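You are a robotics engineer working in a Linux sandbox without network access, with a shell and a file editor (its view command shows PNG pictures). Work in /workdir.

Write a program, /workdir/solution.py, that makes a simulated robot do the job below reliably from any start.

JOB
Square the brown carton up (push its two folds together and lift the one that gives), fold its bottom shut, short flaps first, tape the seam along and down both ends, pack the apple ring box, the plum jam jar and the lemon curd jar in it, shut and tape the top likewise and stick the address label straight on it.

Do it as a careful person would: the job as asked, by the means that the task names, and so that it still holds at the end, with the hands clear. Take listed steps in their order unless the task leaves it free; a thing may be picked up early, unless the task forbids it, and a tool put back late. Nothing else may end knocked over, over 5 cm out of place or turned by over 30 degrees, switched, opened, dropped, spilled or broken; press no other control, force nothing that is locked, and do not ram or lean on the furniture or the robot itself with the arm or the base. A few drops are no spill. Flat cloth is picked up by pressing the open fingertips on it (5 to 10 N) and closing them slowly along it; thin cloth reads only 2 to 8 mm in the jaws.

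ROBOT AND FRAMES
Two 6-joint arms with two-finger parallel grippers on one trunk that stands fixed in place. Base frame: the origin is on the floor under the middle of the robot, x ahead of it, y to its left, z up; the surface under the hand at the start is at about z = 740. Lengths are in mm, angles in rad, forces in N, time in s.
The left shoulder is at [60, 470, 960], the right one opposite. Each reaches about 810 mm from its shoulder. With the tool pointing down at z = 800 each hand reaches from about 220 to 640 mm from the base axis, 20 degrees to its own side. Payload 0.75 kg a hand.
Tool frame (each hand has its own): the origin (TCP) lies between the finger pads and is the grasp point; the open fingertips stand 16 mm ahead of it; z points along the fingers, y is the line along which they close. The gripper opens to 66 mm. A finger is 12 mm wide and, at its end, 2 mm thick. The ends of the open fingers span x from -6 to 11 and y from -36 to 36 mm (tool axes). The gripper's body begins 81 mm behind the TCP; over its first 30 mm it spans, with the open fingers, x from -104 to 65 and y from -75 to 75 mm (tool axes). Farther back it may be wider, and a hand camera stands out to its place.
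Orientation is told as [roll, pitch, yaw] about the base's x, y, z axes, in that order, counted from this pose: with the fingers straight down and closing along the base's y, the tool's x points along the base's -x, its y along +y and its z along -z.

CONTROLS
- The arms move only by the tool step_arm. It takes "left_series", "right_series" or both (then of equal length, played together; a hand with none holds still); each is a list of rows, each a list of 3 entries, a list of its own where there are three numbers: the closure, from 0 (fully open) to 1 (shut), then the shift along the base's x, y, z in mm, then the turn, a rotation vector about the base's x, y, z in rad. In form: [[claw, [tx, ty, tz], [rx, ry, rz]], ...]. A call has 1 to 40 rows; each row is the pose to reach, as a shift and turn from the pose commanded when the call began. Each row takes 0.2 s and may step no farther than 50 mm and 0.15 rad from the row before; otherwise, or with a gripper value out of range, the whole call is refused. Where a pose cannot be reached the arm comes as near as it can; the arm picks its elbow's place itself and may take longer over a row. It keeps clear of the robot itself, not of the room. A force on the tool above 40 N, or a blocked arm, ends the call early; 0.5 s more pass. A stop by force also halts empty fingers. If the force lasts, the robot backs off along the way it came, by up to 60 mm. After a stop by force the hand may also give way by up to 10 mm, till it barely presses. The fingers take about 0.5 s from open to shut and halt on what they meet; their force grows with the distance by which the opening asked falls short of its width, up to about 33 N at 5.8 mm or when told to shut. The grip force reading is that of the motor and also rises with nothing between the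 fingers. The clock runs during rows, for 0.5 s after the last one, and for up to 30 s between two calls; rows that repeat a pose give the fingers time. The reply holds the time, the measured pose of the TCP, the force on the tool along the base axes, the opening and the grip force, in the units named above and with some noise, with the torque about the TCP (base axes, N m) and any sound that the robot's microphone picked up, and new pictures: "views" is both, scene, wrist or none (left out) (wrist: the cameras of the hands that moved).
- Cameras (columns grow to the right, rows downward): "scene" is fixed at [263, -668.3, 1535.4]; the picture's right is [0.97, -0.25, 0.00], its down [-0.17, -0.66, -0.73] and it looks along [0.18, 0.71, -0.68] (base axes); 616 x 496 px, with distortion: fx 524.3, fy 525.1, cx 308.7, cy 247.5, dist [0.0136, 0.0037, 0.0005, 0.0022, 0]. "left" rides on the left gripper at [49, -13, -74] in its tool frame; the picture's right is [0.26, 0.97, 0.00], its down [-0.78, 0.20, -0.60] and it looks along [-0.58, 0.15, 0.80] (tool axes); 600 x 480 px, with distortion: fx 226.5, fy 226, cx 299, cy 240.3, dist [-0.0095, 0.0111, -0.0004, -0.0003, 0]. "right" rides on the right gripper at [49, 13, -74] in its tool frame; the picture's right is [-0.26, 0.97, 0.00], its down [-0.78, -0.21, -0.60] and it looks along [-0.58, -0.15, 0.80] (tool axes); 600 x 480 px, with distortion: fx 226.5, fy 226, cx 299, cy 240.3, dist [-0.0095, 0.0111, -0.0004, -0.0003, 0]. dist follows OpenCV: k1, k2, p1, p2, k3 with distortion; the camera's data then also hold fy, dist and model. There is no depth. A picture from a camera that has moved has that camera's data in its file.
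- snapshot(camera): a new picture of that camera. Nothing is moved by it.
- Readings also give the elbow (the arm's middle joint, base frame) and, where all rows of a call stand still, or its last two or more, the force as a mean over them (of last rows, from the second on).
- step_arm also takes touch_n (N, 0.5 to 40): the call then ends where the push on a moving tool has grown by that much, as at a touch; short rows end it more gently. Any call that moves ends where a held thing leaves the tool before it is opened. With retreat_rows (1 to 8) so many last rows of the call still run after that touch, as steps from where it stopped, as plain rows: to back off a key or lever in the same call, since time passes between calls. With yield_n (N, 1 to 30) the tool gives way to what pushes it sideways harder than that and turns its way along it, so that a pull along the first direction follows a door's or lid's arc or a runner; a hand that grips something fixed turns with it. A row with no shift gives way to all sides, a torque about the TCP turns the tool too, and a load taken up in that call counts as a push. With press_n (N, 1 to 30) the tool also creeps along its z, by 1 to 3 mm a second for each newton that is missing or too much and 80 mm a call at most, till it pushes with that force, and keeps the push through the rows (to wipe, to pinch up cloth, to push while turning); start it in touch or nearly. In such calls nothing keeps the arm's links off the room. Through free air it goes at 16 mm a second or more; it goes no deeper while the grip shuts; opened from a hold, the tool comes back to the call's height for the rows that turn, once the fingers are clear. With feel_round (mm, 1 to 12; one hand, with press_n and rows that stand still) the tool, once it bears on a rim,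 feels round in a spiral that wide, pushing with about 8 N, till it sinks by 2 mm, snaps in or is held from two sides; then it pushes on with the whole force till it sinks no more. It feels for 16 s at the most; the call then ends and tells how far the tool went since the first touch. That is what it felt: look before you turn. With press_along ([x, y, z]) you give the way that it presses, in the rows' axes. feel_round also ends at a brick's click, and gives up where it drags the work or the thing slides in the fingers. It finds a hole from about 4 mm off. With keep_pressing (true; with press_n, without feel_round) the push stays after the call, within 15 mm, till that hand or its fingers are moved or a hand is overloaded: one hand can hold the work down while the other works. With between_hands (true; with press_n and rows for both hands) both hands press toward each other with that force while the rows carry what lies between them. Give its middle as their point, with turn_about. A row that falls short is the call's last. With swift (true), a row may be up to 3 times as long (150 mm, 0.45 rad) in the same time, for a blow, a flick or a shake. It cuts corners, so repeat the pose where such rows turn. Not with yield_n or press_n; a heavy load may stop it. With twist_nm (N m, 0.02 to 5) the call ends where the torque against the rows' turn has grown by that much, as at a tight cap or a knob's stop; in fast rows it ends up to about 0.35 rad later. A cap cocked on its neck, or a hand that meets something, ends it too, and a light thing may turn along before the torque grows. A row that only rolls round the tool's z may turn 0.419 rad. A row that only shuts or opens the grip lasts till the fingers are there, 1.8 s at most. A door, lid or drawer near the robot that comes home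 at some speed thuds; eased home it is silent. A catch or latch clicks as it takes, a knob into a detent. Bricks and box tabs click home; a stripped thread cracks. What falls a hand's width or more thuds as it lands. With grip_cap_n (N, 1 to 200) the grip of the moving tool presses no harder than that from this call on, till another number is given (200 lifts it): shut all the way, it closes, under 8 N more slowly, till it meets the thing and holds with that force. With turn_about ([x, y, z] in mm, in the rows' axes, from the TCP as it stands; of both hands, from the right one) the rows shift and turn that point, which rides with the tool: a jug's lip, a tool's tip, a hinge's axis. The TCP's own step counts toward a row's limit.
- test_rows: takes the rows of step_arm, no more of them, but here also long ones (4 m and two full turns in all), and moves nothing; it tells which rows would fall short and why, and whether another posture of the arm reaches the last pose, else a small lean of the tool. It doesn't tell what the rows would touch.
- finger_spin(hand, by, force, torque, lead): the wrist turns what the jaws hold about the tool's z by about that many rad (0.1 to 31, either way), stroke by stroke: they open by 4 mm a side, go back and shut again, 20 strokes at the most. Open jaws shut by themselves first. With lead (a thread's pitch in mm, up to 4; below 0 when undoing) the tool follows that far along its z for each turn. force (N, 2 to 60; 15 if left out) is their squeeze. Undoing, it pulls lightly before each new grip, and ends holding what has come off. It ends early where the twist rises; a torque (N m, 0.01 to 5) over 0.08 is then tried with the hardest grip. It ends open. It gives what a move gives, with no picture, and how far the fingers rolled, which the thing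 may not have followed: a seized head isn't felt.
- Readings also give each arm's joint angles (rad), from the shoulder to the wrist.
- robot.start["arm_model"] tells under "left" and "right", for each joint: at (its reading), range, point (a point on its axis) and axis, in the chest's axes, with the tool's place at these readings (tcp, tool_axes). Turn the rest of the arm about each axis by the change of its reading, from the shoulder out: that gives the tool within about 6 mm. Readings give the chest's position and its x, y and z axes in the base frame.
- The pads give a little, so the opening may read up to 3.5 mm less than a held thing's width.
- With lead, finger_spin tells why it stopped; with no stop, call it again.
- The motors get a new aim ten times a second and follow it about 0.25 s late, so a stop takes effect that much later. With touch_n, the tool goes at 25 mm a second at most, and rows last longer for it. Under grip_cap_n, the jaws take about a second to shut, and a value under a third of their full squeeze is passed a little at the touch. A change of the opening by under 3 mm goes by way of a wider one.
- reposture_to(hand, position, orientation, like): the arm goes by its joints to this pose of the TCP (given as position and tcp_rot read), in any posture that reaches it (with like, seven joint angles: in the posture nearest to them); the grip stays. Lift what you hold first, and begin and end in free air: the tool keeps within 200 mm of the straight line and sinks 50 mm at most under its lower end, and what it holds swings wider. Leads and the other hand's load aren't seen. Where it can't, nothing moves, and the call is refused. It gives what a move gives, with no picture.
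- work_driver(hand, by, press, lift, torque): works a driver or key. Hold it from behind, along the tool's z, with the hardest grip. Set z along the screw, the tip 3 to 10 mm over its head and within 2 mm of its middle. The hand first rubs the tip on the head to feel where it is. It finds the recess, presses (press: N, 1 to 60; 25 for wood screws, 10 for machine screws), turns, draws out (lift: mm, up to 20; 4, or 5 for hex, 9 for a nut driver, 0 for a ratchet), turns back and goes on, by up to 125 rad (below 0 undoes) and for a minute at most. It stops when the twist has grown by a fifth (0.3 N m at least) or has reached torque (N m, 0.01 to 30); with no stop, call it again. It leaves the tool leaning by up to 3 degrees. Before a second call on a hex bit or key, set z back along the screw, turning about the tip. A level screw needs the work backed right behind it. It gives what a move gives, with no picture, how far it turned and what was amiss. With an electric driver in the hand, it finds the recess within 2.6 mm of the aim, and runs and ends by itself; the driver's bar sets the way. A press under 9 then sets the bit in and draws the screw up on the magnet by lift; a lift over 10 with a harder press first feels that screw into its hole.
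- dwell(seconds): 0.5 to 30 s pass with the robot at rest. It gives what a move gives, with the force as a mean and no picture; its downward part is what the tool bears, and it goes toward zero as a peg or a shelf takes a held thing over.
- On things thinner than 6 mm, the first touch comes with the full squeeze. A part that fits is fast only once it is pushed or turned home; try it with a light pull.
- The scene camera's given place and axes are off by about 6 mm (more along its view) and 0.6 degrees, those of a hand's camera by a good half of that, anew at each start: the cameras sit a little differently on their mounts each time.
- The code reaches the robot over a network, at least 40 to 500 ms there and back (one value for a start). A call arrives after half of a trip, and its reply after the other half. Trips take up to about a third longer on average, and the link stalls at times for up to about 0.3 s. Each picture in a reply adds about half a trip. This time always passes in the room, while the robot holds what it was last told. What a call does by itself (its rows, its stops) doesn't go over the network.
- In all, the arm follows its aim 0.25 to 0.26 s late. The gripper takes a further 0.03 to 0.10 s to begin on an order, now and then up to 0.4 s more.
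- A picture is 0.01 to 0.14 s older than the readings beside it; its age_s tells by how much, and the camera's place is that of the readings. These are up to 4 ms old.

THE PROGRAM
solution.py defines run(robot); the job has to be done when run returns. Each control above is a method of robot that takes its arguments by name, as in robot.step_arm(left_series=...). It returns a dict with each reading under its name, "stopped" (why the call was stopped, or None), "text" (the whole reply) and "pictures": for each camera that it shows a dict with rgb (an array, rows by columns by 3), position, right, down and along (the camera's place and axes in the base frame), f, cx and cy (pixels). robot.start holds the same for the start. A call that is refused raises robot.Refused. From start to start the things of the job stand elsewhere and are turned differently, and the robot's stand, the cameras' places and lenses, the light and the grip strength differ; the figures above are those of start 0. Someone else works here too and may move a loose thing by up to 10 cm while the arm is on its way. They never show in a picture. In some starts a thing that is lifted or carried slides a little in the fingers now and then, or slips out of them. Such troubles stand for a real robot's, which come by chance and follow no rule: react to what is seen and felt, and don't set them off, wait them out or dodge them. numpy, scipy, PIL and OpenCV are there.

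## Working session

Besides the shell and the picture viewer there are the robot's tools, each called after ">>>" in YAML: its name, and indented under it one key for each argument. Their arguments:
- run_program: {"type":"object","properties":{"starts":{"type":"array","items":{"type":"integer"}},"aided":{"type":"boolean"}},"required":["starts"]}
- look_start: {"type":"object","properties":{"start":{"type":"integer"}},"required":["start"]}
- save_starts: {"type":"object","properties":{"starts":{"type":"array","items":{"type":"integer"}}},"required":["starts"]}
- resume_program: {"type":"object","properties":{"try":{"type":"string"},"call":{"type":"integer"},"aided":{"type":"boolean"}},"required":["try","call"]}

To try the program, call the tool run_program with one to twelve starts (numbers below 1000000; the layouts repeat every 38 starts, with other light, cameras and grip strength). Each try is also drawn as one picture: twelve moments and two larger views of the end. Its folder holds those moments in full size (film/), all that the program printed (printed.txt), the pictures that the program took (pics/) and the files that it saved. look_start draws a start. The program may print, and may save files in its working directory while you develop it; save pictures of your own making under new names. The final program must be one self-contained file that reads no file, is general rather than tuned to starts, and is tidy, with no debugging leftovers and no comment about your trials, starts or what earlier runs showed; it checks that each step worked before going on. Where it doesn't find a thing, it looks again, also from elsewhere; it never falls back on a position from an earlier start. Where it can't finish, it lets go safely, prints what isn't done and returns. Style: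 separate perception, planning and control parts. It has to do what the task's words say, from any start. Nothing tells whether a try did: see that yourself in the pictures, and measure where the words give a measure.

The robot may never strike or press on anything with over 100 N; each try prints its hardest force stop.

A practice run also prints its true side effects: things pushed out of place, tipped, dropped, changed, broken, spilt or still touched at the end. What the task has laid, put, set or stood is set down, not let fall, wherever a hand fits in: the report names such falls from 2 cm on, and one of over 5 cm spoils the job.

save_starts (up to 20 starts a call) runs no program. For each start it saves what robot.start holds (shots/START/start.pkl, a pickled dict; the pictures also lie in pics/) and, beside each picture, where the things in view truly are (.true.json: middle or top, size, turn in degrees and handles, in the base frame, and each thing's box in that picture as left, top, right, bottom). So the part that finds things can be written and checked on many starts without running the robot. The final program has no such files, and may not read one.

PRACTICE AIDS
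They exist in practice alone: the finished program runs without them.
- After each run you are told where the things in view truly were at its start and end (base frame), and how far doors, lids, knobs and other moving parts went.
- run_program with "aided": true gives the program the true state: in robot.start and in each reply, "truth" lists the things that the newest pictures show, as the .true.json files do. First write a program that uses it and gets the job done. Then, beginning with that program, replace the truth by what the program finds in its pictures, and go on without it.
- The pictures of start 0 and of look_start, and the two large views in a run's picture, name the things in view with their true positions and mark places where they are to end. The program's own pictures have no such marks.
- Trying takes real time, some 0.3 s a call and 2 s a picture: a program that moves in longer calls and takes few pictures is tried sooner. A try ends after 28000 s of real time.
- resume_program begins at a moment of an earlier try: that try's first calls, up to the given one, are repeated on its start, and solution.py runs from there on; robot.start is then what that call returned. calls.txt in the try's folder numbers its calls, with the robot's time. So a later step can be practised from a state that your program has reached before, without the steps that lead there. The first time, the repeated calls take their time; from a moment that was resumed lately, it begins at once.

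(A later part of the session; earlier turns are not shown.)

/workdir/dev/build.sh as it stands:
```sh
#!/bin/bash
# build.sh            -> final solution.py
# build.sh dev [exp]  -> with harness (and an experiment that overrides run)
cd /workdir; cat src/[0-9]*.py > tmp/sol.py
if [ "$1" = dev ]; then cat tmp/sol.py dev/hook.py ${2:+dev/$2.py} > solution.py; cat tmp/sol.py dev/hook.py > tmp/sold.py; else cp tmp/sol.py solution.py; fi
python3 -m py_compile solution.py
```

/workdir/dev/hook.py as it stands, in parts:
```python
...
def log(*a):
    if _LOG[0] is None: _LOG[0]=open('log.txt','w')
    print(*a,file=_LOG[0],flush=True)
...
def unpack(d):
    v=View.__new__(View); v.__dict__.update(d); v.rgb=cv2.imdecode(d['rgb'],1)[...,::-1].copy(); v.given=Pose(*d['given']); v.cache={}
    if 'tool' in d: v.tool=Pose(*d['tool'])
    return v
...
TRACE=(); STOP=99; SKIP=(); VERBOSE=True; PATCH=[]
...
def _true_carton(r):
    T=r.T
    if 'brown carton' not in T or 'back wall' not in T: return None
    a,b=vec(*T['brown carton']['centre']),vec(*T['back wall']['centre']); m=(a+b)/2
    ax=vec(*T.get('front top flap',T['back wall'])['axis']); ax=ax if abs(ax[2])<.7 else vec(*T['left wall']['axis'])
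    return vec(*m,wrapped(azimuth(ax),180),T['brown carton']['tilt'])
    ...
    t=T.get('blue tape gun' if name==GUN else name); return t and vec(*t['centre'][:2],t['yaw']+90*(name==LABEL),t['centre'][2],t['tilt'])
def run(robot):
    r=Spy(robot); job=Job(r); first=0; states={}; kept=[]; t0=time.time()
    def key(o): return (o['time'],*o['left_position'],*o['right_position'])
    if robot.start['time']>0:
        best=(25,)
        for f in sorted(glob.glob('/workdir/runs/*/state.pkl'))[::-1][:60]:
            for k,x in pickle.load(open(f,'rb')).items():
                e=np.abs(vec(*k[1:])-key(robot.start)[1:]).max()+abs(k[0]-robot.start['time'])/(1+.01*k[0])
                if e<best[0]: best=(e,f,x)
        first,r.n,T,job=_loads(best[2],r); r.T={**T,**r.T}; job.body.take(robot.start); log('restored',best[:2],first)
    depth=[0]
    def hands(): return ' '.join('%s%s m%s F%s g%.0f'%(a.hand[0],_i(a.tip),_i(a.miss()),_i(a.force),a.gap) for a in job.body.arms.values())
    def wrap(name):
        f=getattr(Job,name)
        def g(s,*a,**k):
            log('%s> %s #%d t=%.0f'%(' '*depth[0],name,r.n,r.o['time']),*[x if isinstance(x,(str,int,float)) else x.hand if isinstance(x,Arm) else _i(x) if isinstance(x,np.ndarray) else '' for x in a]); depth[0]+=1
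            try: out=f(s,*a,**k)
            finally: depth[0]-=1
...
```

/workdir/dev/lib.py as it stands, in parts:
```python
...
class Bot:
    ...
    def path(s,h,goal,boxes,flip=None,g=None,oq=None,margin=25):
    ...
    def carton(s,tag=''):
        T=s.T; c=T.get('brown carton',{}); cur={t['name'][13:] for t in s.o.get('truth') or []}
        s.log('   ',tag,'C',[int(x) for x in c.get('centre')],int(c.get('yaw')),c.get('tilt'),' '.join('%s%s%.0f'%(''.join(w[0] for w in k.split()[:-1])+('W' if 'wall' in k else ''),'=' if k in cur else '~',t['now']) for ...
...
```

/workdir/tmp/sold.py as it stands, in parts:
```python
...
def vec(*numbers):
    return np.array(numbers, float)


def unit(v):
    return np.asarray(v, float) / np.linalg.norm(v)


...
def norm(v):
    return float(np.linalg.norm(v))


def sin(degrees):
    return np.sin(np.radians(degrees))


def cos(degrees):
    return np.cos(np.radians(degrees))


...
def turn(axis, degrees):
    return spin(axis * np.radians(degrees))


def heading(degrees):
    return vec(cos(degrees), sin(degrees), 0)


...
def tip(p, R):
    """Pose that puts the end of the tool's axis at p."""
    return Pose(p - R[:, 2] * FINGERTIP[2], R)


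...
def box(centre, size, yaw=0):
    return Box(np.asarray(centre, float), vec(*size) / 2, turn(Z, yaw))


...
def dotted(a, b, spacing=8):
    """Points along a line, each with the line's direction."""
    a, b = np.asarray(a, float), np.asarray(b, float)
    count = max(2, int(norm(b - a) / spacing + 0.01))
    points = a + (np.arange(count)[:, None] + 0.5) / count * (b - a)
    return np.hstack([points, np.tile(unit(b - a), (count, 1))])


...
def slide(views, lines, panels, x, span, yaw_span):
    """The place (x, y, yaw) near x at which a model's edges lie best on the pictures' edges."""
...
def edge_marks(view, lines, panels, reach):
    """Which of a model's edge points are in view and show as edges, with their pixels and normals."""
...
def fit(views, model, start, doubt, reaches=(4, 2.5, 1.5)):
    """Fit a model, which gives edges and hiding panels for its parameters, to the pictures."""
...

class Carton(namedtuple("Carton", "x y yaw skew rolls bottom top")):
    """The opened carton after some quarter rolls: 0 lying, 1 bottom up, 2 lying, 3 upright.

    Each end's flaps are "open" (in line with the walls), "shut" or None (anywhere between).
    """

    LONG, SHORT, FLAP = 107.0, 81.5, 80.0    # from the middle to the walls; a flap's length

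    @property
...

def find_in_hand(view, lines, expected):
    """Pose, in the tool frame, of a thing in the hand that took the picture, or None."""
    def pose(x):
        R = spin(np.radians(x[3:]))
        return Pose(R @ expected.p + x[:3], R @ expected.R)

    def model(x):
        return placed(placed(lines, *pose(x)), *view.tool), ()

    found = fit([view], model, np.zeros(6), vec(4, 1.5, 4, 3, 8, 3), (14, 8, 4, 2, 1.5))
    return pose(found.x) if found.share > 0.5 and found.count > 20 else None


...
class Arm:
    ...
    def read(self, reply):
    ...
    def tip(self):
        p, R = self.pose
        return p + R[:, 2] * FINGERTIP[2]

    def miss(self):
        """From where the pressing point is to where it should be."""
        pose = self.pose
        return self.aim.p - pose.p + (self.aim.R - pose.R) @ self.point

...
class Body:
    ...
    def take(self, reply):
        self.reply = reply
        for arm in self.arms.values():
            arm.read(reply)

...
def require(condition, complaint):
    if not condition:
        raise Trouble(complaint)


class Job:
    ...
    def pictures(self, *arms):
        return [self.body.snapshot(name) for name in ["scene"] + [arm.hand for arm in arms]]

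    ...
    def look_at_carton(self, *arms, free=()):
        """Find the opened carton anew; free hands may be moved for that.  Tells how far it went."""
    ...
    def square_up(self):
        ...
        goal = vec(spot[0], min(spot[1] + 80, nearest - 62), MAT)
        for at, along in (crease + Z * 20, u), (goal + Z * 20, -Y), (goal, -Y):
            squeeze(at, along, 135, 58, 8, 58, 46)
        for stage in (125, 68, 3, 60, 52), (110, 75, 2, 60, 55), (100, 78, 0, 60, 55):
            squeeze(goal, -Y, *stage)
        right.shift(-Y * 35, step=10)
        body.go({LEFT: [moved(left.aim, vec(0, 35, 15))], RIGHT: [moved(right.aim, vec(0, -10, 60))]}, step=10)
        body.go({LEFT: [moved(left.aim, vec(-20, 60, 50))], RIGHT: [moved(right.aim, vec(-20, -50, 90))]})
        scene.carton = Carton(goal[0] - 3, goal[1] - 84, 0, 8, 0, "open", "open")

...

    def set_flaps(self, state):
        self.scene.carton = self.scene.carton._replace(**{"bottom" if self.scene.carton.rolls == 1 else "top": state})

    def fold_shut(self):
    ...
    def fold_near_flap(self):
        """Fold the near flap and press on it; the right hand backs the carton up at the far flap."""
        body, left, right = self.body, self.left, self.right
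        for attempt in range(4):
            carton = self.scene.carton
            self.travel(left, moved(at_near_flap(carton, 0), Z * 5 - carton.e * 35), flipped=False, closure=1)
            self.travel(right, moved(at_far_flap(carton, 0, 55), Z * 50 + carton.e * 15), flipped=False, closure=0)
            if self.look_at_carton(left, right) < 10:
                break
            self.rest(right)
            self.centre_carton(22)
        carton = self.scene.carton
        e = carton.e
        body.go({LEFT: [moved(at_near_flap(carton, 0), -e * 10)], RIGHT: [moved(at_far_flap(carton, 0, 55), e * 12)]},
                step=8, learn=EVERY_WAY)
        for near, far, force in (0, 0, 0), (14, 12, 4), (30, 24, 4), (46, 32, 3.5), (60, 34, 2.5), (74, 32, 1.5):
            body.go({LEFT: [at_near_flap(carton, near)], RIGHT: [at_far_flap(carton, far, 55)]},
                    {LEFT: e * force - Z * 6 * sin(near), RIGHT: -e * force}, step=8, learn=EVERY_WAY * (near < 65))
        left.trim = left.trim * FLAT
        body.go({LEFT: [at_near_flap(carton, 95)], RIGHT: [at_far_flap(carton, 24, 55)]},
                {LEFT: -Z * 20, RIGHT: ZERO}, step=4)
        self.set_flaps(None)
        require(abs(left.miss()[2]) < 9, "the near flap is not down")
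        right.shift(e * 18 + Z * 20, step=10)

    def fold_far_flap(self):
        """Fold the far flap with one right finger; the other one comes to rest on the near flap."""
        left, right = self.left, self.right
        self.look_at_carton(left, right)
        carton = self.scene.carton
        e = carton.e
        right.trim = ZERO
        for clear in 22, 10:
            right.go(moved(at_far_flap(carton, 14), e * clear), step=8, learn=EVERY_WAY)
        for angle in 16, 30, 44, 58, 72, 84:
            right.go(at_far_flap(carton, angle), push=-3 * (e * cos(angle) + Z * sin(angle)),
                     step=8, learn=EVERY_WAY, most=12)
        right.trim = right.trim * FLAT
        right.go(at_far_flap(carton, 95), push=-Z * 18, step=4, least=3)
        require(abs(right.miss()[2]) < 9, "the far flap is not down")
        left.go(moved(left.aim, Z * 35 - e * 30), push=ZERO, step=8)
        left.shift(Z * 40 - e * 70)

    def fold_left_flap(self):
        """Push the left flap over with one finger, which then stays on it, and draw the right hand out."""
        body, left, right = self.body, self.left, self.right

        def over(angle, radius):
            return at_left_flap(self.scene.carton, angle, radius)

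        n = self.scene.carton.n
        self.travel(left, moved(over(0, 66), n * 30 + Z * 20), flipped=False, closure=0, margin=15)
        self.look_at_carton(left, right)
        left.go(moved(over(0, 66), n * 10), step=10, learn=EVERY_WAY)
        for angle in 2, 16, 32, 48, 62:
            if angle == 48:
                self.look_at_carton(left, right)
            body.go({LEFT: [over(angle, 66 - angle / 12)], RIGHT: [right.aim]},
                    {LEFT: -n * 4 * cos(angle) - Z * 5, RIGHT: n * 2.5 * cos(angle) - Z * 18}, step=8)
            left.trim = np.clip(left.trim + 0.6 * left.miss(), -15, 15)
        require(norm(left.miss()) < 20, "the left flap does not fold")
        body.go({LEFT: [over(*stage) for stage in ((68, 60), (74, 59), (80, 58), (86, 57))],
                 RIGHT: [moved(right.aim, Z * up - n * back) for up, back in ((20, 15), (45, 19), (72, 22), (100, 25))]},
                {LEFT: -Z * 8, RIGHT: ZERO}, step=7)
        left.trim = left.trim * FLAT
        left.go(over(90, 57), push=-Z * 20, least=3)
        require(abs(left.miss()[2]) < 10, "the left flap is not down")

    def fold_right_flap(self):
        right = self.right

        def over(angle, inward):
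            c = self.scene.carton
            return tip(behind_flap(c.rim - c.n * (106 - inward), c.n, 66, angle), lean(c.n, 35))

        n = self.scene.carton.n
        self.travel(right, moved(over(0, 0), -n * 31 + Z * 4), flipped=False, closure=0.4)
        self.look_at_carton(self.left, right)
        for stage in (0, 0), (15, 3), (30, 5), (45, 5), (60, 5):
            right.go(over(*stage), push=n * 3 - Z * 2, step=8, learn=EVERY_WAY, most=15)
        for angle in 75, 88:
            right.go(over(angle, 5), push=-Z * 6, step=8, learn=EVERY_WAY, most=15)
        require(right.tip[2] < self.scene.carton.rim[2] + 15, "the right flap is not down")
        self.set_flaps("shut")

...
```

```bash
cd /workdir; cat > dev/x3.py <<'E'
STOP=99; TRACE=('fold_','run_tape','hand_over')
E
dev/build.sh dev x3; ls runs/058_start10 runs/058_start2; grep '==' runs/058_start10/log.txt
```

```text
runs/058_start10:
calls.txt
film
film.png
log.txt
pics
printed.txt
solution.py
state.pkl
views.pkl

runs/058_start2:
calls.txt
film
film.png
log.txt
pics
printed.txt
solution.py
state.pkl
views.pkl
== 0 find the things #0 t=0 real=0
== 1 make room for the carton #43 t=127 real=246
== 2 square the carton up #43 t=127 real=247
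== 3 stand the carton bottom up #69 t=212 real=379
== 4 fold the bottom shut #94 t=262 real=465
== 5 tape the bottom #152 t=376 real=688
```

>>> resume_program:
  try: "058_start10"
  call: 69
  aided: true

```text
start 10: the program ran to its end; ended at 322 s after 78 calls; force stops 0; side effects: pc carton left bottom is still touched; pc carton right bottom is still touched; pc carton front bottom is still touched; picture: runs/059_start10/film.png
truly, at the start (base frame, mm): brown carton middle [379.0, -35.0, 744.0], turned -100.0 degrees; apple ring box middle [358.0, 375.0, 771.0], turned -63.0 degrees; brown carton inside top [338.0, -28.0, 825.0], turned -100.0 degrees; plum jam jar middle [333.0, 234.0, 775.0], turned -9.0 degrees; lemon curd jar middle [422.0, 258.0, 775.0], turned 123.0 degrees; address label middle [595.0, 229.0, 815.0], turned -103.0 degrees; brown carton left wall middle [384.0, -10.0, 750.0], turned to 2.0 degrees (shut 90.0, open 0.0); brown carton left bottom flap middle [300.0, 4.0, 750.0], turned to 0.0 degrees (shut 90.0, open 0.0); brown carton front bottom flap middle [292.0, -21.0, 744.0], turned to 0.0 degrees (shut 90.0, open 0.0); brown carton back wall middle [353.0, -193.0, 753.0], turned to 178.0 degrees (shut 90.0, open 0.0); brown carton left top flap middle [467.0, -25.0, 750.0], turned to 0.0 degrees (shut 90.0, open 0.0); brown carton back bottom flap middle [265.0, -178.0, 753.0], turned to 0.0 degrees (shut 90.0, open 0.0); brown carton front top flap middle [467.0, -50.0, 744.0], turned to 0.0 degrees (shut 90.0, open 0.0); brown carton right wall middle [349.0, -218.0, 747.0], turned to 2.0 degrees (shut 90.0, open 0.0); brown carton right bottom flap middle [265.0, -204.0, 747.0], turned to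 -0.0 degrees (shut 90.0, open 0.0); brown carton back top flap middle [441.0, -208.0, 753.0], turned to 0.0 degrees (shut 90.0, open 0.0)
truly, at the end (base frame, mm): brown carton middle [411.0, -50.0, 871.0], turned 160.0 degrees; apple ring box middle [358.0, 375.0, 771.0], turned -63.0 degrees; brown carton inside top [383.0, -126.0, 913.0], turned 160.0 degrees; plum jam jar middle [333.0, 234.0, 775.0], turned -9.0 degrees; lemon curd jar middle [422.0, 258.0, 775.0], turned 123.0 degrees; address label middle [595.0, 229.0, 815.0], turned -103.0 degrees; brown carton right bottom flap middle [319.0, -103.0, 905.0], turned to 104.2 degrees (shut 90.0, open 0.0); brown carton back wall middle [353.0, -202.0, 871.0], turned to 91.0 degrees (shut 90.0, open 0.0); brown carton left bottom flap middle [446.0, -149.0, 904.0], turned to 105.7 degrees (shut 90.0, open 0.0); brown carton back bottom flap middle [352.0, -203.0, 960.0], turned to -1.4 degrees (shut 90.0, open 0.0); brown carton right wall middle [282.0, -89.0, 871.0], turned to 89.0 degrees (shut 90.0, open 0.0); brown carton front bottom flap middle [411.0, -50.0, 960.0], turned to -0.1 degrees (shut 90.0, open 0.0); brown carton left wall middle [482.0, -163.0, 871.0], turned to 89.0 degrees (shut 90.0, open 0.0); brown carton back top flap middle [353.0, -201.0, 782.0], turned to 2.1 degrees (shut 90.0, open 0.0); brown carton right top flap middle [282.0, -89.0, 786.0], turned to 0.2 degrees (shut 90.0, open 0.0); brown carton left top flap middle [482.0, -163.0, 786.0], turned to 0.0 degrees (shut 90.0, open 0.0)
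truly, parts that move: brown carton left wall turns from 90 (shut) to 0 (open) degrees: 2 at the start, 2 to 135 on the way, 89 at the end; brown carton left bottom flap turns from 90 (shut) to 0 (open) degrees: 0 at the start, 0 to 105.7 on the way, 105.7 at the end; brown carton front bottom flap turns from 90 (shut) to 0 (open) degrees: 0 at the start, -0.1 to 0.1 on the way, -0.1 at the end; brown carton back wall turns from 90 (shut) to 0 (open) degrees: 178 at the start, 45 to 178 on the way, 91 at the end; brown carton left top flap turns from 90 (shut) to 0 (open) degrees: 0 at the start, 0 to 0 on the way, 0 at the end; brown carton back bottom flap turns from 90 (shut) to 0 (open) degrees: 0 at the start, -1.8 to 0 on the way, -1.4 at the end; brown carton front top flap turns from 90 (shut) to 0 (open) degrees: 0 at the start, -0.6 to 0.3 on the way, -0.6 at the end; brown carton right wall turns from 90 (shut) to 0 (open) degrees: 2 at the start, 2 to 135 on the way, 89 at the end
FAIL 4 #144 the far flap is not down fold_shut:1859/fold_far_flap:1903/require:1429
```

```bash
cd /workdir; cut -c1-200 runs/059_start10/log.txt; ls runs/059_start10/pics | tr '\n' ' '
```

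```text
restored (np.float64(1.3300833867863946), '/workdir/runs/058_start10/state.pkl') 3
== 3 stand the carton bottom up #69 t=209 real=0
> roll #69 t=209
     carton #72 24 [392 -112 -1 5] moved [3 12 -1] err [ 0.2 -0.4 -0.3] share 0.65 n 297 (0, 'open', 'open') lw=84
     carton #81 24 [389 -112 -1 5] moved [-4 0 0] err [-3.4 -0.4 -0.2] share 0.63 n 220 (0, 'open', 'open') lw=84
       #82 roll:1795 l[390 -2 894] m[1 -2 -2] F[-3 3 3] g53 r[387 -222 892] m[-1 1 -0] F[-2 -1 3] g53
       #83 roll:1797 l[394 -27 893] m[-3 -3 -1] F[-2 4 2] g53 r[389 -199 892] m[-3 4 0] F[-2 -3 4] g52
       #84 roll:1798 l[394 -29 893] m[-4 -1 -1] F[-0 10 3] g53 r[390 -198 891] m[-4 3 1] F[-1 -10 3] g52
       #85 roll:1806 l[459 -59 914] m[-2 -1 -3] F[-4 14 -0] g53 r[405 -218 907] m[2 2 3] F[-7 -9 1] g52
       #86 roll:1810 l[458 -57 901] m[-1 -3 1] F[0 11 1] g53 r[406 -217 900] m[1 1 3] F[-3 -8 1] g52
       #87 roll:1810 l[458 -57 891] m[-0 -3 3] F[-4 12 1] g53 r[406 -217 893] m[1 1 2] F[-2 -8 1] g52
       #88 roll:1810 l[461 -59 890] m[-3 -1 -3] F[-2 13 1] g53 r[406 -218 884] m[1 3 2] F[-2 -9 1] g52
       #89 roll:1810 l[461 -60 884] m[-4 -0 -5] F[4 8 2] g53 r[406 -219 876] m[1 3 3] F[-2 -8 1] g52
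       #90 roll:1810 l[462 -58 873] m[-5 -2 -2] F[-0 12 2] g53 r[407 -217 874] m[0 1 -3] F[-3 -8 7] g52
       #91 roll:1816 l[460 -58 872] m[-3 -2 3] F[6 -4 -4] g53 r[404 -218 875] m[2 2 1] F[3 2 -3] g52
       #92 leave_wall:1823 l[465 -34 872] m[1 1 4] F[8 -5 -3] g53 r[398 -243 876] m[0 0 -0] F[3 1 -4] g52
       #93 leave_wall:1823 l[469 11 943] m[2 1 3] F[6 -4 -2] g53 r[373 -283 944] m[1 1 1] F[4 0 -3] g52
< roll  [394 -126 871 -18 90] lw=89
== 4 fold the bottom shut #93 t=258 real=71
> fold_shut #93 t=258
 > centre_carton #93 t=258 22
     carton #96 24 [394 -124 -17 -2] moved [2 1 1] err [-0.1  2.4  1.4] share 0.61 n 209 (1, 'open', 'open') lw=89
 < centre_carton  [394 -126 871 -18 90] lw=89
 > fold_near_flap #96 t=258
     carton #105 24 [394 -125 -17 -2] moved [0 -2 -1] err [-0.1  0.6  0.7] share 0.63 n 232 (1, 'open', 'open') lw=89
       #106 fold_near_:1877 l[273 -108 972] m[-0 -1 -3] F[-2 5 -0] g0 r[473 -174 967] m[0 -0 1] F[-1 -1 1] g66
            T [394 -126 871 -18 90] lw=89 
       #108 fold_near_:1880 l[282 -112 970] m[1 1 -1] F[-1 5 1] g0 r[462 -170 969] m[-0 -0 0] F[5 3 1] g66
            T [394 -126 871 -18 90] lw=89 
       #110 fold_near_:1880 l[296 -116 969] m[-0 0 -0] F[-5 5 2] g0 r[451 -167 968] m[1 1 1] F[10 2 -0] g66
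            T [396 -126 871 -18 90] lb=11 rb=13 lw=89 
       #112 fold_near_:1880 l[306 -120 963] m[3 -0 1] F[-6 6 2] g0 r[443 -167 967] m[-3 4 -2] F[11 2 -0] g66
            T [394 -126 871 -18 90] lb=15 rb=30 lw=88 
       #114 fold_near_:1880 l[319 -124 953] m[3 1 3] F[-6 7 3] g0 r[435 -164 964] m[-1 3 -2] F[2 -4 2] g66
            T [392 -126 871 -18 90] lb=24 rb=50 lw=87 
       #116 fold_near_:1880 l[325 -128 945] m[4 2 1] F[-7 7 4] g0 r[433 -162 963] m[-1 1 -1] F[1 -5 3] g66
            T [393 -126 871 -18 90] lb=27 rb=64 lw=87 
       #118 fold_near_:1880 l[332 -131 936] m[3 3 -3] F[-4 3 5] g0 r[435 -161 962] m[-1 -0 0] F[2 -2 3] g66
            T [394 -126 871 -18 90] bb=-2 lb=27 rb=75 lw=87 
       #120 fold_near_:1883 l[349 -121 909] m[-10 -8 5] F[-2 4 19] g0 r[438 -158 964] m[3 -5 2] F[5 4 1] g66
            T [384 -122 871 -19 90] lb=14 rb=103 lw=88 
       #122 fold_near_:1887 l[349 -122 909] m[-10 -7 5] F[-2 4 17] g0 r[454 -163 983] m[3 -6 3] F[-4 -3 -2] g66
            T [384 -122 871 -19 90] lb=12 rb=103 lw=88 
 < fold_near_flap  [384 -122 871 -19 90] lb=12 rb=103 lw=88
 > fold_far_flap #123 t=299
     carton #126 24 [378 -121 -18 -0] moved [-16 4 -1] err [-5.7  1.   0.2] share 0.37 n 89 (1, None, 'open') lb=12 rb=103 lw=88
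     carton #126 120 [384 -123 -18 -5] moved [-11 2 -1] err [-0.3 -1.1  0.5] share 0.54 n 112 (1, None, 'open') lb=12 rb=103 lw=88
       #127 fold_far_f:1897 l[349 -122 909] m[-10 -7 5] F[-1 2 17] g0 r[455 -170 983] m[0 -0 1] F[6 4 0] g66
            T [384 -122 871 -19 90] lb=12 rb=103 lw=88 
       #129 fold_far_f:1897 l[349 -122 909] m[-10 -7 5] F[-2 2 18] g0 r[445 -168 984] m[-1 1 -0] F[5 3 1] g66
            T [384 -122 871 -19 90] lb=12 rb=103 lw=88 
       #131 fold_far_f:1899 l[349 -122 909] m[-10 -7 5] F[-1 2 18] g0 r[428 -160 982] m[4 -3 1] F[7 2 1] g66
            T [383 -122 871 -19 90] lb=17 rb=103 bt=2 lw=88 
       #133 fold_far_f:1899 l[349 -123 909] m[-10 -6 5] F[-0 2 18] g0 r[419 -159 979] m[-3 2 -2] F[8 2 0] g66
            T [382 -124 871 -19 90] lb=24 rb=103 bt=2 lw=88 
       #135 fold_far_f:1899 l[349 -123 909] m[-10 -6 5] F[-2 1 19] g0 r[405 -154 969] m[-2 1 -2] F[2 -1 5] g66
            T [382 -124 871 -19 90] lb=40 rb=103 bt=2 lw=88 
       #137 fold_far_f:1899 l[349 -123 909] m[-10 -6 5] F[-1 3 18] g0 r[392 -150 954] m[-0 -0 1] F[2 -0 5] g66
            T [382 -124 871 -19 90] lb=57 rb=103 bt=2 lw=88 
       #139 fold_far_f:1899 l[349 -123 909] m[-10 -6 5] F[-1 3 17] g0 r[384 -148 939] m[-0 1 1] F[2 -0 5] g66
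            T [382 -126 871 -20 90] lb=72 rb=103 bt=2 lw=89 
       #141 fold_far_f:1899 l[349 -123 909] m[-10 -6 5] F[-1 2 18] g0 r[381 -147 926] m[-1 1 -0] F[2 1 5] g66
            T [382 -126 871 -20 90] lb=84 rb=103 bt=2 lw=89 
       #143 fold_far_f:1902 l[349 -123 908] m[-10 -6 5] F[-1 2 17] g0 r[376 -149 900] m[4 4 12] F[0 -1 4] g66
            T [382 -126 871 -20 90] lb=106 rb=104 bt=2 lw=89 
FAIL the far flap is not down fold_shut:1859/fold_far_flap:1903/require:1429
089_scene.json 089_scene.png 090_left.json 090_left.png 091_right.json 091_right.png 099_scene.json 099_scene.png 100_left.json 100_left.png 101_right.json 101_right.png 115_scene.json 115_scene.png 116_left.json 116_left.png 117_right.json 117_right.png 125_scene.json 125_scene.png 126_left.json 126_left.png 127_right.json 127_right.png 129_scene.json 129_scene.png 131_scene.json 131_scene.png 133_scene.json 133_scene.png 135_scene.json 135_scene.png 137_scene.json 137_scene.png 139_scene.json 139_scene.png 141_scene.json 141_scene.png 143_scene.json 143_scene.png 145_scene.json 145_scene.png 146_scene.json 146_scene.png 147_left.json 147_left.png 148_right.json 148_right.png 150_scene.json 150_scene.png 152_scene.json 152_scene.png 154_scene.json 154_scene.png 156_scene.json 156_scene.png 158_scene.json 158_scene.png 160_scene.json 160_scene.png 162_scene.json 162_scene.png 164_scene.json 164_scene.png 166_scene.json 166_scene.png 167_scene.json 167_scene.png 168_left.json 168_left.png 169_right.json 169_right.png 
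```

```bash
cd /workdir; mkdir -p data/r059; cp runs/059_start10/{views.pkl,log.txt} data/r059/; cat tmp/grid.py; python3 tmp/grid.py tmp/a.png 3 0.8 runs/059_start10/pics/{146_scene,147_left,148_right,167_scene,168_left,169_right}.png
```

```text
#!/usr/bin/env python3
# usage: grid.py out cols scale files...   (wrist pictures are turned upright)
import sys,cv2,numpy as np,os
out,cols,sc=sys.argv[1],int(sys.argv[2]),float(sys.argv[3])
ims=[]
for f in sys.argv[4:]:
    im=cv2.imread(f)
    if im is None: print('missing',f); continue
    b=os.path.basename(f)
    if ('_left' in b or '_right' in b): im=im[::-1,::-1].copy()
    im=cv2.resize(im,None,fx=sc,fy=sc,interpolation=cv2.INTER_CUBIC if sc>1 else cv2.INTER_AREA)
    cv2.putText(im,b[:-4],(4,16),0,0.55,(0,255,255),1,cv2.LINE_AA)
    ims.append(im)
H=max(i.shape[0] for i in ims);W=max(i.shape[1] for i in ims)
ims=[cv2.copyMakeBorder(i,0,H-i.shape[0],0,W-i.shape[1],0) for i in ims]
while len(ims)%cols: ims.append(np.zeros_like(ims[0]))
cv2.imwrite(out,np.vstack([np.hstack(ims[k:k+cols]) for k in range(0,len(ims),cols)]))
```

View /workdir/tmp/a.png

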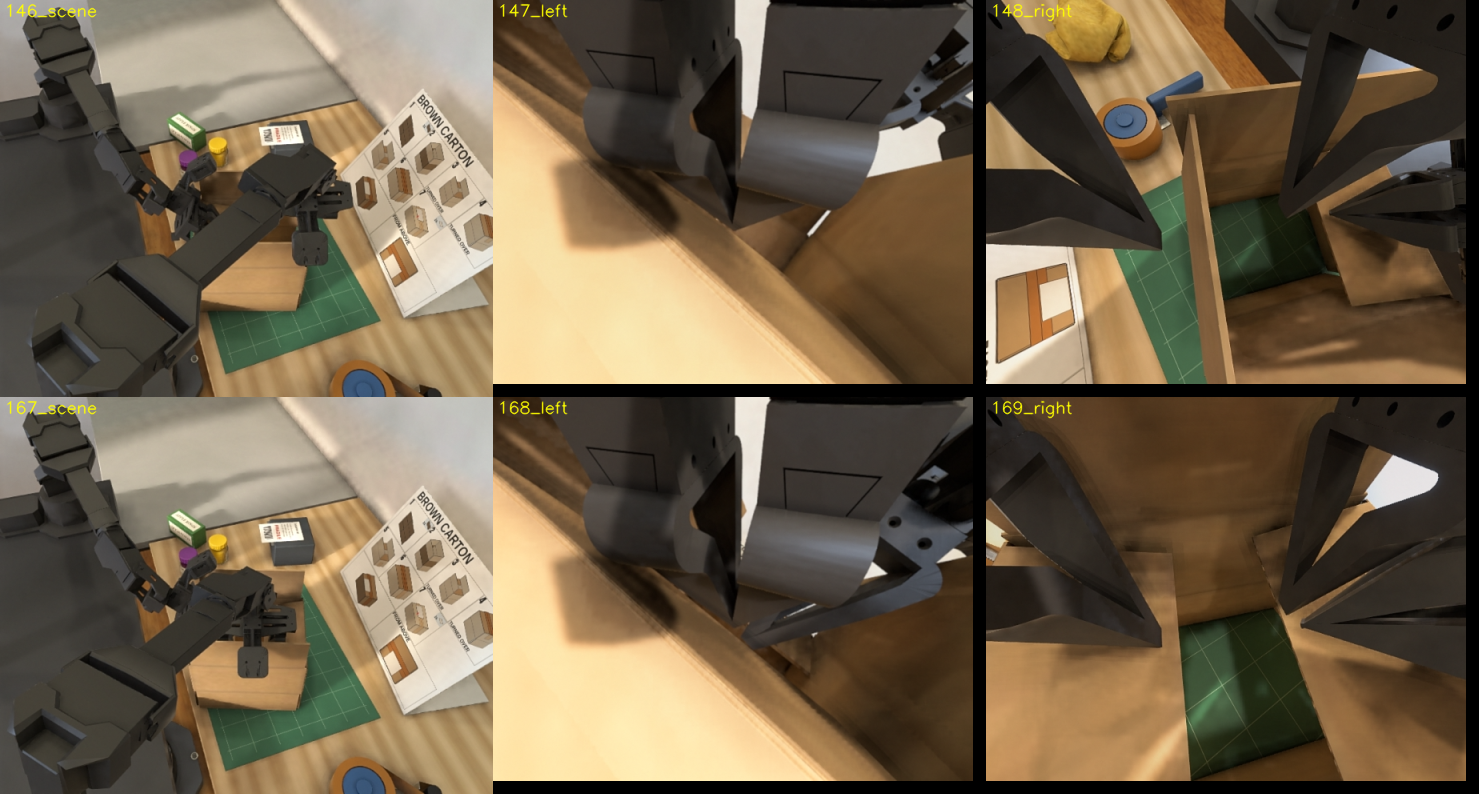

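```bash
cd /workdir; python3 - <<'E'
import re
s=open('src/2_things.py').read()
a=s.index('class Carton('); b=s.index('def find_in_hand')
new='''NEAR_FLAP, FAR_FLAP, LEFT_FLAP, RIGHT_FLAP = range(4)
OPEN, SHUT = (0,) * 4, (90,) * 4


class Carton(namedtuple("Carton", "x y yaw skew rolls bottom top")):
    """The opened carton after some quarter rolls: 0 lying, 1 bottom up, 2 lying, 3 upright.

    For each end it holds the angles by which the four flaps are folded in (None: not known).
    """

    LONG, SHORT, FLAP = 107.0, 81.5, 80.0    # from the middle to the walls; a flap's length

    @property
    def e(self):
        return heading(self.yaw)

    @property
    def n(self):
        return heading(self.yaw + 90)

    @property
    def middle(self):
        return vec(self.x, self.y, (850, 870.5, 850, 792)[self.rolls])

    @property
    def rim(self):
        """The middle between the creases of the upper long flaps."""
        return self.middle + Z * 48

    @property
    def upper(self):
        return self.bottom if self.rolls == 1 else self.top

    def with_flaps(self, angles):
        """The carton with some of its upper flaps at other angles."""
        upper = tuple(angles.get(flap, angle) for flap, angle in enumerate(self.upper))
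        return self._replace(**{"bottom" if self.rolls == 1 else "top": upper})

    @property
    def solid(self):
        lines = self.with_flaps({flap: 0 for flap in range(4) if self.upper[flap] is None}).model()[0]
        local = (lines[:, :3] - self.middle) @ turn(Z, self.yaw)
        low, high = local.min(axis=0), local.max(axis=0)
        return box(self.middle + turn(Z, self.yaw) @ (low + high) / 2, high - low + 4, self.yaw)

    def sides(self):
        """For each wall: the ways along it and outward, its half length, its distance, its creases' height."""
        R = turn(Z, self.yaw) @ turn(Y, 90 * (self.rolls - 1))
        long, short = (X, heading(90 + self.skew)) if self.rolls % 2 else (heading(self.skew), Y)
        long, short = R @ long * (-1 if self.rolls == 3 else 1), R @ short
        return ([(short, long * side, self.SHORT, self.LONG, R[:, 2] * 44) for side in (-1, 1)]
                + [(long, short * side, self.LONG, self.SHORT, R[:, 2] * 48) for side in (1, -1)])

    def flap(self, which, end, angle):
        """Free edges and panel of a flap at the bottom (1) or top (-1) end."""
        along, out, half, away, crease = self.sides()[which]
        up, edge = unit(crease) * end, along * (half - 4.3)
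        hinge = self.middle + out * away + crease * end
        way, face = up * cos(angle) - out * sin(angle), out * cos(angle) + up * sin(angle)
        lines = [dotted(*(hinge + face * 1.5 + edge * k + way * reach for reach in (3, self.FLAP))) for k in (1, -1)]
        lines.append(dotted(*(hinge + face * 0.5 + edge * k + way * self.FLAP for k in (1, -1))))
        return np.vstack(lines), [hinge - edge, edge * 2, way * self.FLAP]

    def model(self):
        """Edges, and panels that hide edges."""
        lines, panels, sides = [], [], self.sides()
        for which, (along, out, half, away, crease) in enumerate(sides):
            up, face = unit(crease), self.middle + out * away
            corner = face + out * 1.5 + along * (half + 1) * np.sign(np.cross(along, out) @ up)
            lines.append(dotted(corner - up * 44, corner + up * 44))
            panels.append([face - along * half - crease, along * half * 2, crease * 2])
            for end, flaps in (1, self.bottom), (-1, self.top):
                if flaps == SHUT:
                    lines.append(dotted(*(face + out * 0.8 + along * (half - 4.3) * k + (crease + up * 2.3) * end
                                          for k in (1, -1))))
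                    panels.append([face + crease * end - along * half, along * half * 2, -out * away])
                elif flaps[which] is not None:
                    edges, panel = self.flap(which, end, flaps[which])
                    lines.append(edges)
                    panels.append(panel)
        return np.vstack(lines), np.array(panels)


def find_carton(views, carton, span):
    """The carton near where it is thought to be, and how well it fits the pictures."""
    def model(x):
        return Carton(*x, *carton[4:]).model()

    def from_skew(skew):
        x = np.r_[carton[:3], skew]
        for reach in (span, span / 4) if span > 40 else (span,):
            x = slide(views, *model(x), x, reach, 3 + reach / 4)
        return fit(views, model, x, vec(10, 10, 5, 6), (5, 4, 2.5, 1.5))

    found = from_skew(carton.skew)
    if carton.rolls == 0 and found.share < 0.55:
        found = max([found] + [from_skew(skew) for skew in (3, 13, 20)], key=lambda option: option.share)
    return Carton(*found.x, *carton[4:]), found


def flap_evidence(views, carton, which, angles):
    """For each angle of an upper flap: how many of its edge points show, less those that fail to."""
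    end, panels = 1 if carton.rolls == 1 else -1, carton.with_flaps({which: None}).model()[1]
    evidence = np.zeros(len(angles))
    for (i, angle), view in itertools.product(enumerate(angles), views):
        lines = carton.flap(which, end, angle)[0]
        scale = view.K[0, 0] / norm(lines[:, :3].mean(axis=0) - view.p)
        seen, found, _, _ = edge_marks(view, lines, panels, 1 + 2 * scale)
        evidence[i] += found.sum() - 0.5 * seen.sum()
    return evidence


'''
open('src/2_things.py','w').write(s[:a]+new+s[b:])
j=open('src/6_job.py').read()
j=j.replace('"open", "open")','OPEN, OPEN)')
j=j.replace('''    def set_flaps(self, state):
        self.scene.carton = self.scene.carton._replace(**{"bottom" if self.scene.carton.rolls == 1 else "top": state})
''','''    def set_flaps(self, angles):
        self.scene.carton = self.scene.carton.with_flaps(angles)
''')
j=j.replace('''        self.set_flaps(None)
        require(abs(left.miss()[2]) < 9, "the near flap is not down")
''','''        self.set_flaps({NEAR_FLAP: 103, FAR_FLAP: None})
        require(left.tip[2] < carton.rim[2] + 5, "the near flap is not down")
''')
j=j.replace('''        require(abs(right.miss()[2]) < 9, "the far flap is not down")
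''','''        self.set_flaps({FAR_FLAP: 103})
        require(right.tip[2] < carton.rim[2] + 5, "the far flap is not down")
''')
j=j.replace('''            if angle == 48:
                self.look_at_carton(left, right)
''','''            if angle == 48:
                self.set_flaps({LEFT_FLAP: None})
                self.look_at_carton(left, right)
''')
j=j.replace('''        require(abs(left.miss()[2]) < 10, "the left flap is not down")
''','''        self.set_flaps({NEAR_FLAP: None, FAR_FLAP: None, LEFT_FLAP: 93})
        require(left.tip[2] < self.scene.carton.rim[2] + 45, "the left flap is not down")
''')
j=j.replace('self.set_flaps("shut")','self.set_flaps(dict(enumerate(SHUT)))')
open('src/6_job.py','w').write(j)
h=open('dev/hook.py').read()
h=h.replace("job.body.take(robot.start); log('restored'","job.body.take(robot.start); _old(job); log('restored'")
h=h.replace("def run(robot):","""def _conv(c): return Carton(*c[:5],*[{'open':OPEN,'shut':SHUT,None:(None,None,None,None)}.get(x,x) for x in c[5:]])
def _old(job):
    if job.scene and job.scene.carton: job.scene.carton=_conv(job.scene.carton)
def run(robot):""")
open('dev/hook.py','w').write(h)
E
grep -n '"open"\|"shut"' src/* dev/sim.py dev/fake.py; dev/build.sh dev x3
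cat > tmp/cv.py <<'E'
import sys,pickle,time; sys.path.insert(0,'/workdir/tmp')
from sold import *
import sold
def load(f):
    with open(f,'rb') as h:
        while True:
            try: yield pickle.load(h)
            except EOFError: return
class R: pass
def truth(T):
    r=R(); r.T=T; return sold._true_carton(r)
def true_flaps(T,rolls,c):
    end='bottom' if rolls==1 else 'top'; out=[None]*4
    for k,t in T.items():
        if end+' flap' in k:
            d=vec(*t['centre'])-c.middle; a,b=d@c.e,d@c.n
            i=(0 if a<0 else 1) if k.split()[0] in('left','right') else (2 if b>0 else 3)
            out[i]=t['now']
    return out
E
cat > tmp/t1.py <<'E'
from cv import *
for f in sys.argv[1:]:
  print(f)
  for rec in load(f):
    if rec[0]!='carton': continue
    _,n,vs,T,c,span=rec; c=sold._conv(c); vs=[unpack(v) for v in vs]
    if span>40: continue
    t=truth(T)
    if c.rolls==1 and None in c.bottom:
        tf=true_flaps(T,1,c); c=c._replace(bottom=(103 if tf[0]>85 else None,103 if tf[1]>85 else None,0 if tf[2]<5 else 93 if tf[2]>85 else None,0 if tf[3]<5 else None))
    t0=time.time(); x,ft=find_carton(vs,c,span)
    print(n,c[4:6],'err',np.subtract(x[:3],t[[0,1,3]]),'skew %.0f share %.2f n %d  %.1fs'%(x.skew,ft.share,ft.count,time.time()-t0))
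    if c.rolls==1 and c.bottom!=SHUT:
        A=np.arange(-5,111,5); tf=true_flaps(T,1,c)
        for w in range(4):
            ev=flap_evidence(vs,x,w,A); print('    flap',w,'true',tf[w],'best',A[ev.argmax()],' '.join('%.0f'%e for e in ev))
E
cd tmp; python3 t1.py ../runs/059_start10/views.pkl ../runs/058_start{10,2,0}/views.pkl
```

```text
../runs/059_start10/views.pkl
72 (0, (0, 0, 0, 0)) err [ 0.2 -0.4 -0.3] skew 5 share 0.66 n 306  1.7s
81 (0, (0, 0, 0, 0)) err [-3.4 -0.2 -0.2] skew 5 share 0.65 n 235  1.3s
96 (1, (0, 0, 0, 0)) err [-0.1  2.5  1.4] skew -1 share 0.62 n 214  1.3s
    flap 0 true 0.0 best 0 2 24 8 3 6 5 -4 -11 -8 -12 -14 -10 -9 -14 -11 -9 -8 -8 -3 -6 -12 -16 -14 -10
    flap 1 true 0.0 best 0 2 18 17 16 7 -4 2 -6 -6 -10 -10 -16 -16 -12 -11 -12 -8 -2 0 -10 -12 -12 -16 -11
    flap 2 true 0.0 best 0 26 29 27 0 -4 -5 -4 -4 -6 8 5 -8 -14 -12 -10 -2 -4 -1 -5 -8 10 6 -2 2
    flap 3 true 0.0 best 0 20 25 -2 0 -8 -4 -3 -2 -2 -4 -8 -12 -7 -10 -11 -2 -6 -9 -12 -14 -2 -0 -10 8
105 (1, (0, 0, 0, 0)) err [-1.3  1.   0.7] skew -1 share 0.61 n 237  1.2s
    flap 0 true 0.0 best 0 7 24 11 10 -4 -4 -2 -10 -12 -11 -8 -8 -17 -8 -9 -12 -2 0 -10 -5 -3 -12 -13 -16
    flap 1 true 0.0 best 0 8 17 10 8 0 4 -2 -6 -4 -4 -2 -2 -4 -4 -1 -1 2 4 -4 -4 2 3 2 -1
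    flap 2 true 0.0 best 0 2 18 3 10 10 6 2 0 5 9 3 2 4 -4 0 4 -1 -6 -3 3 0 0 -4 0
    flap 3 true 0.0 best 0 10 31 24 16 12 14 4 2 4 1 -5 -7 -2 -2 -4 -7 -10 -4 -3 -2 -2 -4 -8 -2
126 (1, (103, None, 0, 0)) err [-1.7 -0.3  0.9] skew -4 share 0.59 n 163  1.3s
    flap 0 true 102.6 best 105 -2 -1 2 4 5 4 8 4 4 2 4 -1 -3 -2 -4 1 1 5 9 -1 -4 12 19 -4
    flap 1 true 12.2 best 5 1 4 13 10 13 1 3 -0 2 2 0 -2 2 -1 6 6 6 4 6 1 -4 2 6 4
    flap 2 true 0.1 best 40 -2 6 -0 3 8 1 4 2 7 10 4 7 5 6 4 0 3 5 2 6 -2 -4 -2 0
    flap 3 true -1.4 best 0 3 10 -2 1 -0 -1 2 4 4 1 3 6 8 5 2 -4 -4 0 2 1 0 -2 0 0
../runs/058_start10/views.pkl
72 (0, (0, 0, 0, 0)) err [-3.2 -0.1  0.4] skew 8 share 0.60 n 298  1.4s
81 (0, (0, 0, 0, 0)) err [-3.2 -1.6  0.3] skew 9 share 0.65 n 260  1.3s
97 (1, (0, 0, 0, 0)) err [-1.9 -0.   0.4] skew 1 share 0.66 n 291  1.3s
    flap 0 true 0.0 best 0 -2 20 6 4 -0 -7 -8 -6 -9 -14 -16 -12 -11 -12 -6 -8 -4 -3 -1 -1 -10 -10 -14 -14
    flap 1 true 0.0 best 0 10 18 -2 0 -0 -6 0 -2 -6 -8 -4 -8 -7 -7 -5 -5 -5 -6 -0 -10 -6 -8 -11 -14
    flap 2 true 0.0 best 0 15 26 -8 -4 -6 -9 -7 -10 6 2 -7 -16 -18 -18 -10 -3 0 0 -5 -0 8 8 6 4
    flap 3 true 0.0 best 0 10 25 16 -6 -2 -14 -8 -4 0 0 -2 -1 0 -2 -2 -1 0 -4 -11 15 4 2 -4 10
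106 (1, (0, 0, 0, 0)) err [-1.3  0.5  0.4] skew 1 share 0.69 n 306  1.6s
    flap 0 true 0.0 best 0 16 24 4 4 -2 -6 -10 -12 -9 -8 -8 -12 -10 -11 -9 -8 2 -4 -6 -8 -8 -14 -22 -14
    flap 1 true 0.0 best 0 14 24 16 6 -7 -2 -4 -3 1 -2 0 -8 -3 -4 -2 2 2 4 4 -4 -2 -1 -4 2
    flap 2 true 0.0 best 0 -6 29 -5 4 6 14 -4 6 8 8 5 4 4 -8 -6 -4 -10 3 6 10 5 -0 -13 -12
    flap 3 true 0.0 best 0 12 36 26 15 4 4 -4 -5 2 3 -3 4 -4 -6 -6 -10 -10 0 2 6 4 2 2 -2
124 (1, (103, 103, 0, 0)) err [-2.2 -0.9  0.6] skew 1 share 0.60 n 202  1.4s
    flap 0 true 95.6 best 95 6 4 2 0 0 2 0 2 -0 -2 0 -1 -6 -3 -2 0 -6 -4 -4 -4 14 8 8 8
    flap 1 true 95.3 best 5 -1 12 13 4 4 2 2 -4 -4 -2 -2 -4 -4 -4 -4 -4 -4 -3 -1 10 11 10 6 6
    flap 2 true -1.3 best 0 2 11 8 -4 -3 -2 -2 -2 2 6 4 -7 -8 -7 -6 -10 -10 -8 -10 -10 -20 -12 -3 0
    flap 3 true 0.0 best 0 0 13 8 -1 6 4 2 0 -3 -2 -6 1 4 -4 0 2 4 4 2 4 -0 4 2 2
135 (1, (103, 103, 93, 0)) err [-2.   1.7 -1.2] skew -1 share 0.53 n 147  1.3s
    flap 0 true 89.7 best -5 6 4 2 -3 -6 -6 -4 -6 -6 -7 -2 -9 -14 -16 -16 -12 -7 0 1 -6 -6 -8 -8 -9
    flap 1 true 89.7 best 90 -4 0 7 5 -0 4 2 -3 -0 0 -2 -0 0 0 -2 -2 -11 -1 -4 9 5 2 0 0
    flap 2 true 90.0 best 35 5 2 0 4 16 -0 8 18 22 10 8 4 -2 -3 -4 -6 -2 -6 -8 4 4 -2 -10 2
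    flap 3 true 0.0 best 0 8 26 4 0 -3 -4 4 2 -18 -16 -18 -21 -26 -26 -24 -24 -18 -22 -10 -7 -14 -7 -13 -1
145 (1, (90, 90, 90, 90)) err [-1.6 -0.1 -0.2] skew -2 share 0.71 n 162  1.3s
170 (1, (90, 90, 90, 90)) err [-2.   0.8  0.1] skew -1 share 0.76 n 107  1.0s
../runs/058_start2/views.pkl
121 (0, (0, 0, 0, 0)) err [ 5.5 -1.  -0.3] skew 7 share 0.67 n 278  1.3s
130 (0, (0, 0, 0, 0)) err [ 4.1 -2.8  2.1] skew 7 share 0.58 n 172  1.3s
147 (1, (0, 0, 0, 0)) err [ 2.7  2.8 -2.5] skew -1 share 0.57 n 156  1.3s
    flap 0 true 0.1 best 0 8 20 12 5 5 -1 -2 -4 -12 -12 -11 -12 -8 -12 -7 -10 -2 2 10 0 -6 -8 -7 -8
    flap 1 true 0.0 best 0 2 16 12 9 5 -2 -4 -8 -7 -10 -10 -14 -12 -10 -8 -9 -2 2 8 -9 -2 -4 -4 -4
    flap 2 true 0.1 best 0 6 23 16 16 4 -4 -4 -4 -6 -11 -3 7 4 2 -7 -8 -12 -16 -8 12 0 -2 -3 -4
    flap 3 true 0.0 best -5 25 18 4 4 0 -6 -8 -8 -10 -8 -8 -12 -4 2 10 6 -4 -2 0 20 6 4 4 4
156 (1, (0, 0, 0, 0)) err [ 4.  -1.9 -0.7] skew -2 share 0.61 n 327  1.4s
    flap 0 true 0.1 best 0 24 33 22 -0 -8 -6 -12 -17 -14 -18 -20 -27 -24 -20 -18 -14 -18 -16 -12 -16 -6 -13 -14 -22
    flap 1 true 0.0 best 0 -1 33 22 13 8 2 -11 -11 -12 -7 -10 -13 -10 -8 -5 -0 2 5 4 2 2 -4 -9 -10
    flap 2 true 0.1 best 0 21 41 18 10 16 21 10 16 1 -3 2 7 8 6 -4 -16 -10 -10 -10 -2 -4 -8 -8 -23
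    flap 3 true 0.0 best 0 38 47 34 16 18 8 10 -3 2 -1 4 2 2 13 -6 -4 -5 -2 3 8 8 -7 -4 -5
174 (1, (None, None, 0, 0)) err [25.2  4.3  1.6] skew -2 share 0.42 n 124  1.0s
    flap 0 true 84.7 best 90 0 3 1 0 0 0 0 0 0 0 -2 -2 -5 -5 -6 2 0 4 2 6 2 -1 2 2
    flap 1 true 20.2 best 5 -2 4 5 0 0 0 3 -1 -0 1 -2 -2 -3 -1 -0 -2 0 1 0 2 -2 2 2 2
    flap 2 true -1.3 best 40 -10 -4 4 4 -0 -2 -0 2 6 6 4 -8 -8 -9 -12 -18 -14 -14 -18 -18 -19 -19 -19 -18
    flap 3 true 0.0 best 60 4 3 2 2 2 2 0 4 6 -0 3 2 2 10 2 4 4 3 5 6 3 2 2 3
185 (1, (None, None, 0, 0)) err [ 2.5 50.7 -5.4] skew -1 share 0.25 n 80  1.1s
    flap 0 true 47.9 best -5 3 -1 3 -10 0 0 -1 -4 -3 -6 -4 -6 -4 -4 -8 -11 -10 -12 -12 -10 -7 -10 -10 -8
    flap 1 true 15.9 best 5 -2 6 11 -1 -7 2 -0 -2 -8 -9 -17 -16 -14 -8 -6 -7 -9 -10 -10 -7 -8 -6 -4 -2
    flap 2 true 1.5 best 0 -8 -1 -6 -4 -8 -10 -12 -16 -14 -16 -17 -15 -14 -6 -8 -12 -14 -10 -12 -10 -1 -3 -2 -4
    flap 3 true 1.0 best 90 -6 -8 -4 -6 -6 -4 -8 -12 -8 -18 -7 -9 -20 -25 -20 -4 0 -2 -6 6 -12 -22 -24 -21
../runs/058_start0/views.pkl
89 (0, (0, 0, 0, 0)) err [ 1.8 -0.8  0.1] skew 16 share 0.59 n 258  4.8s
98 (0, (0, 0, 0, 0)) err [ 2.1 -4.7  0.5] skew 19 share 0.58 n 199  5.4s
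```

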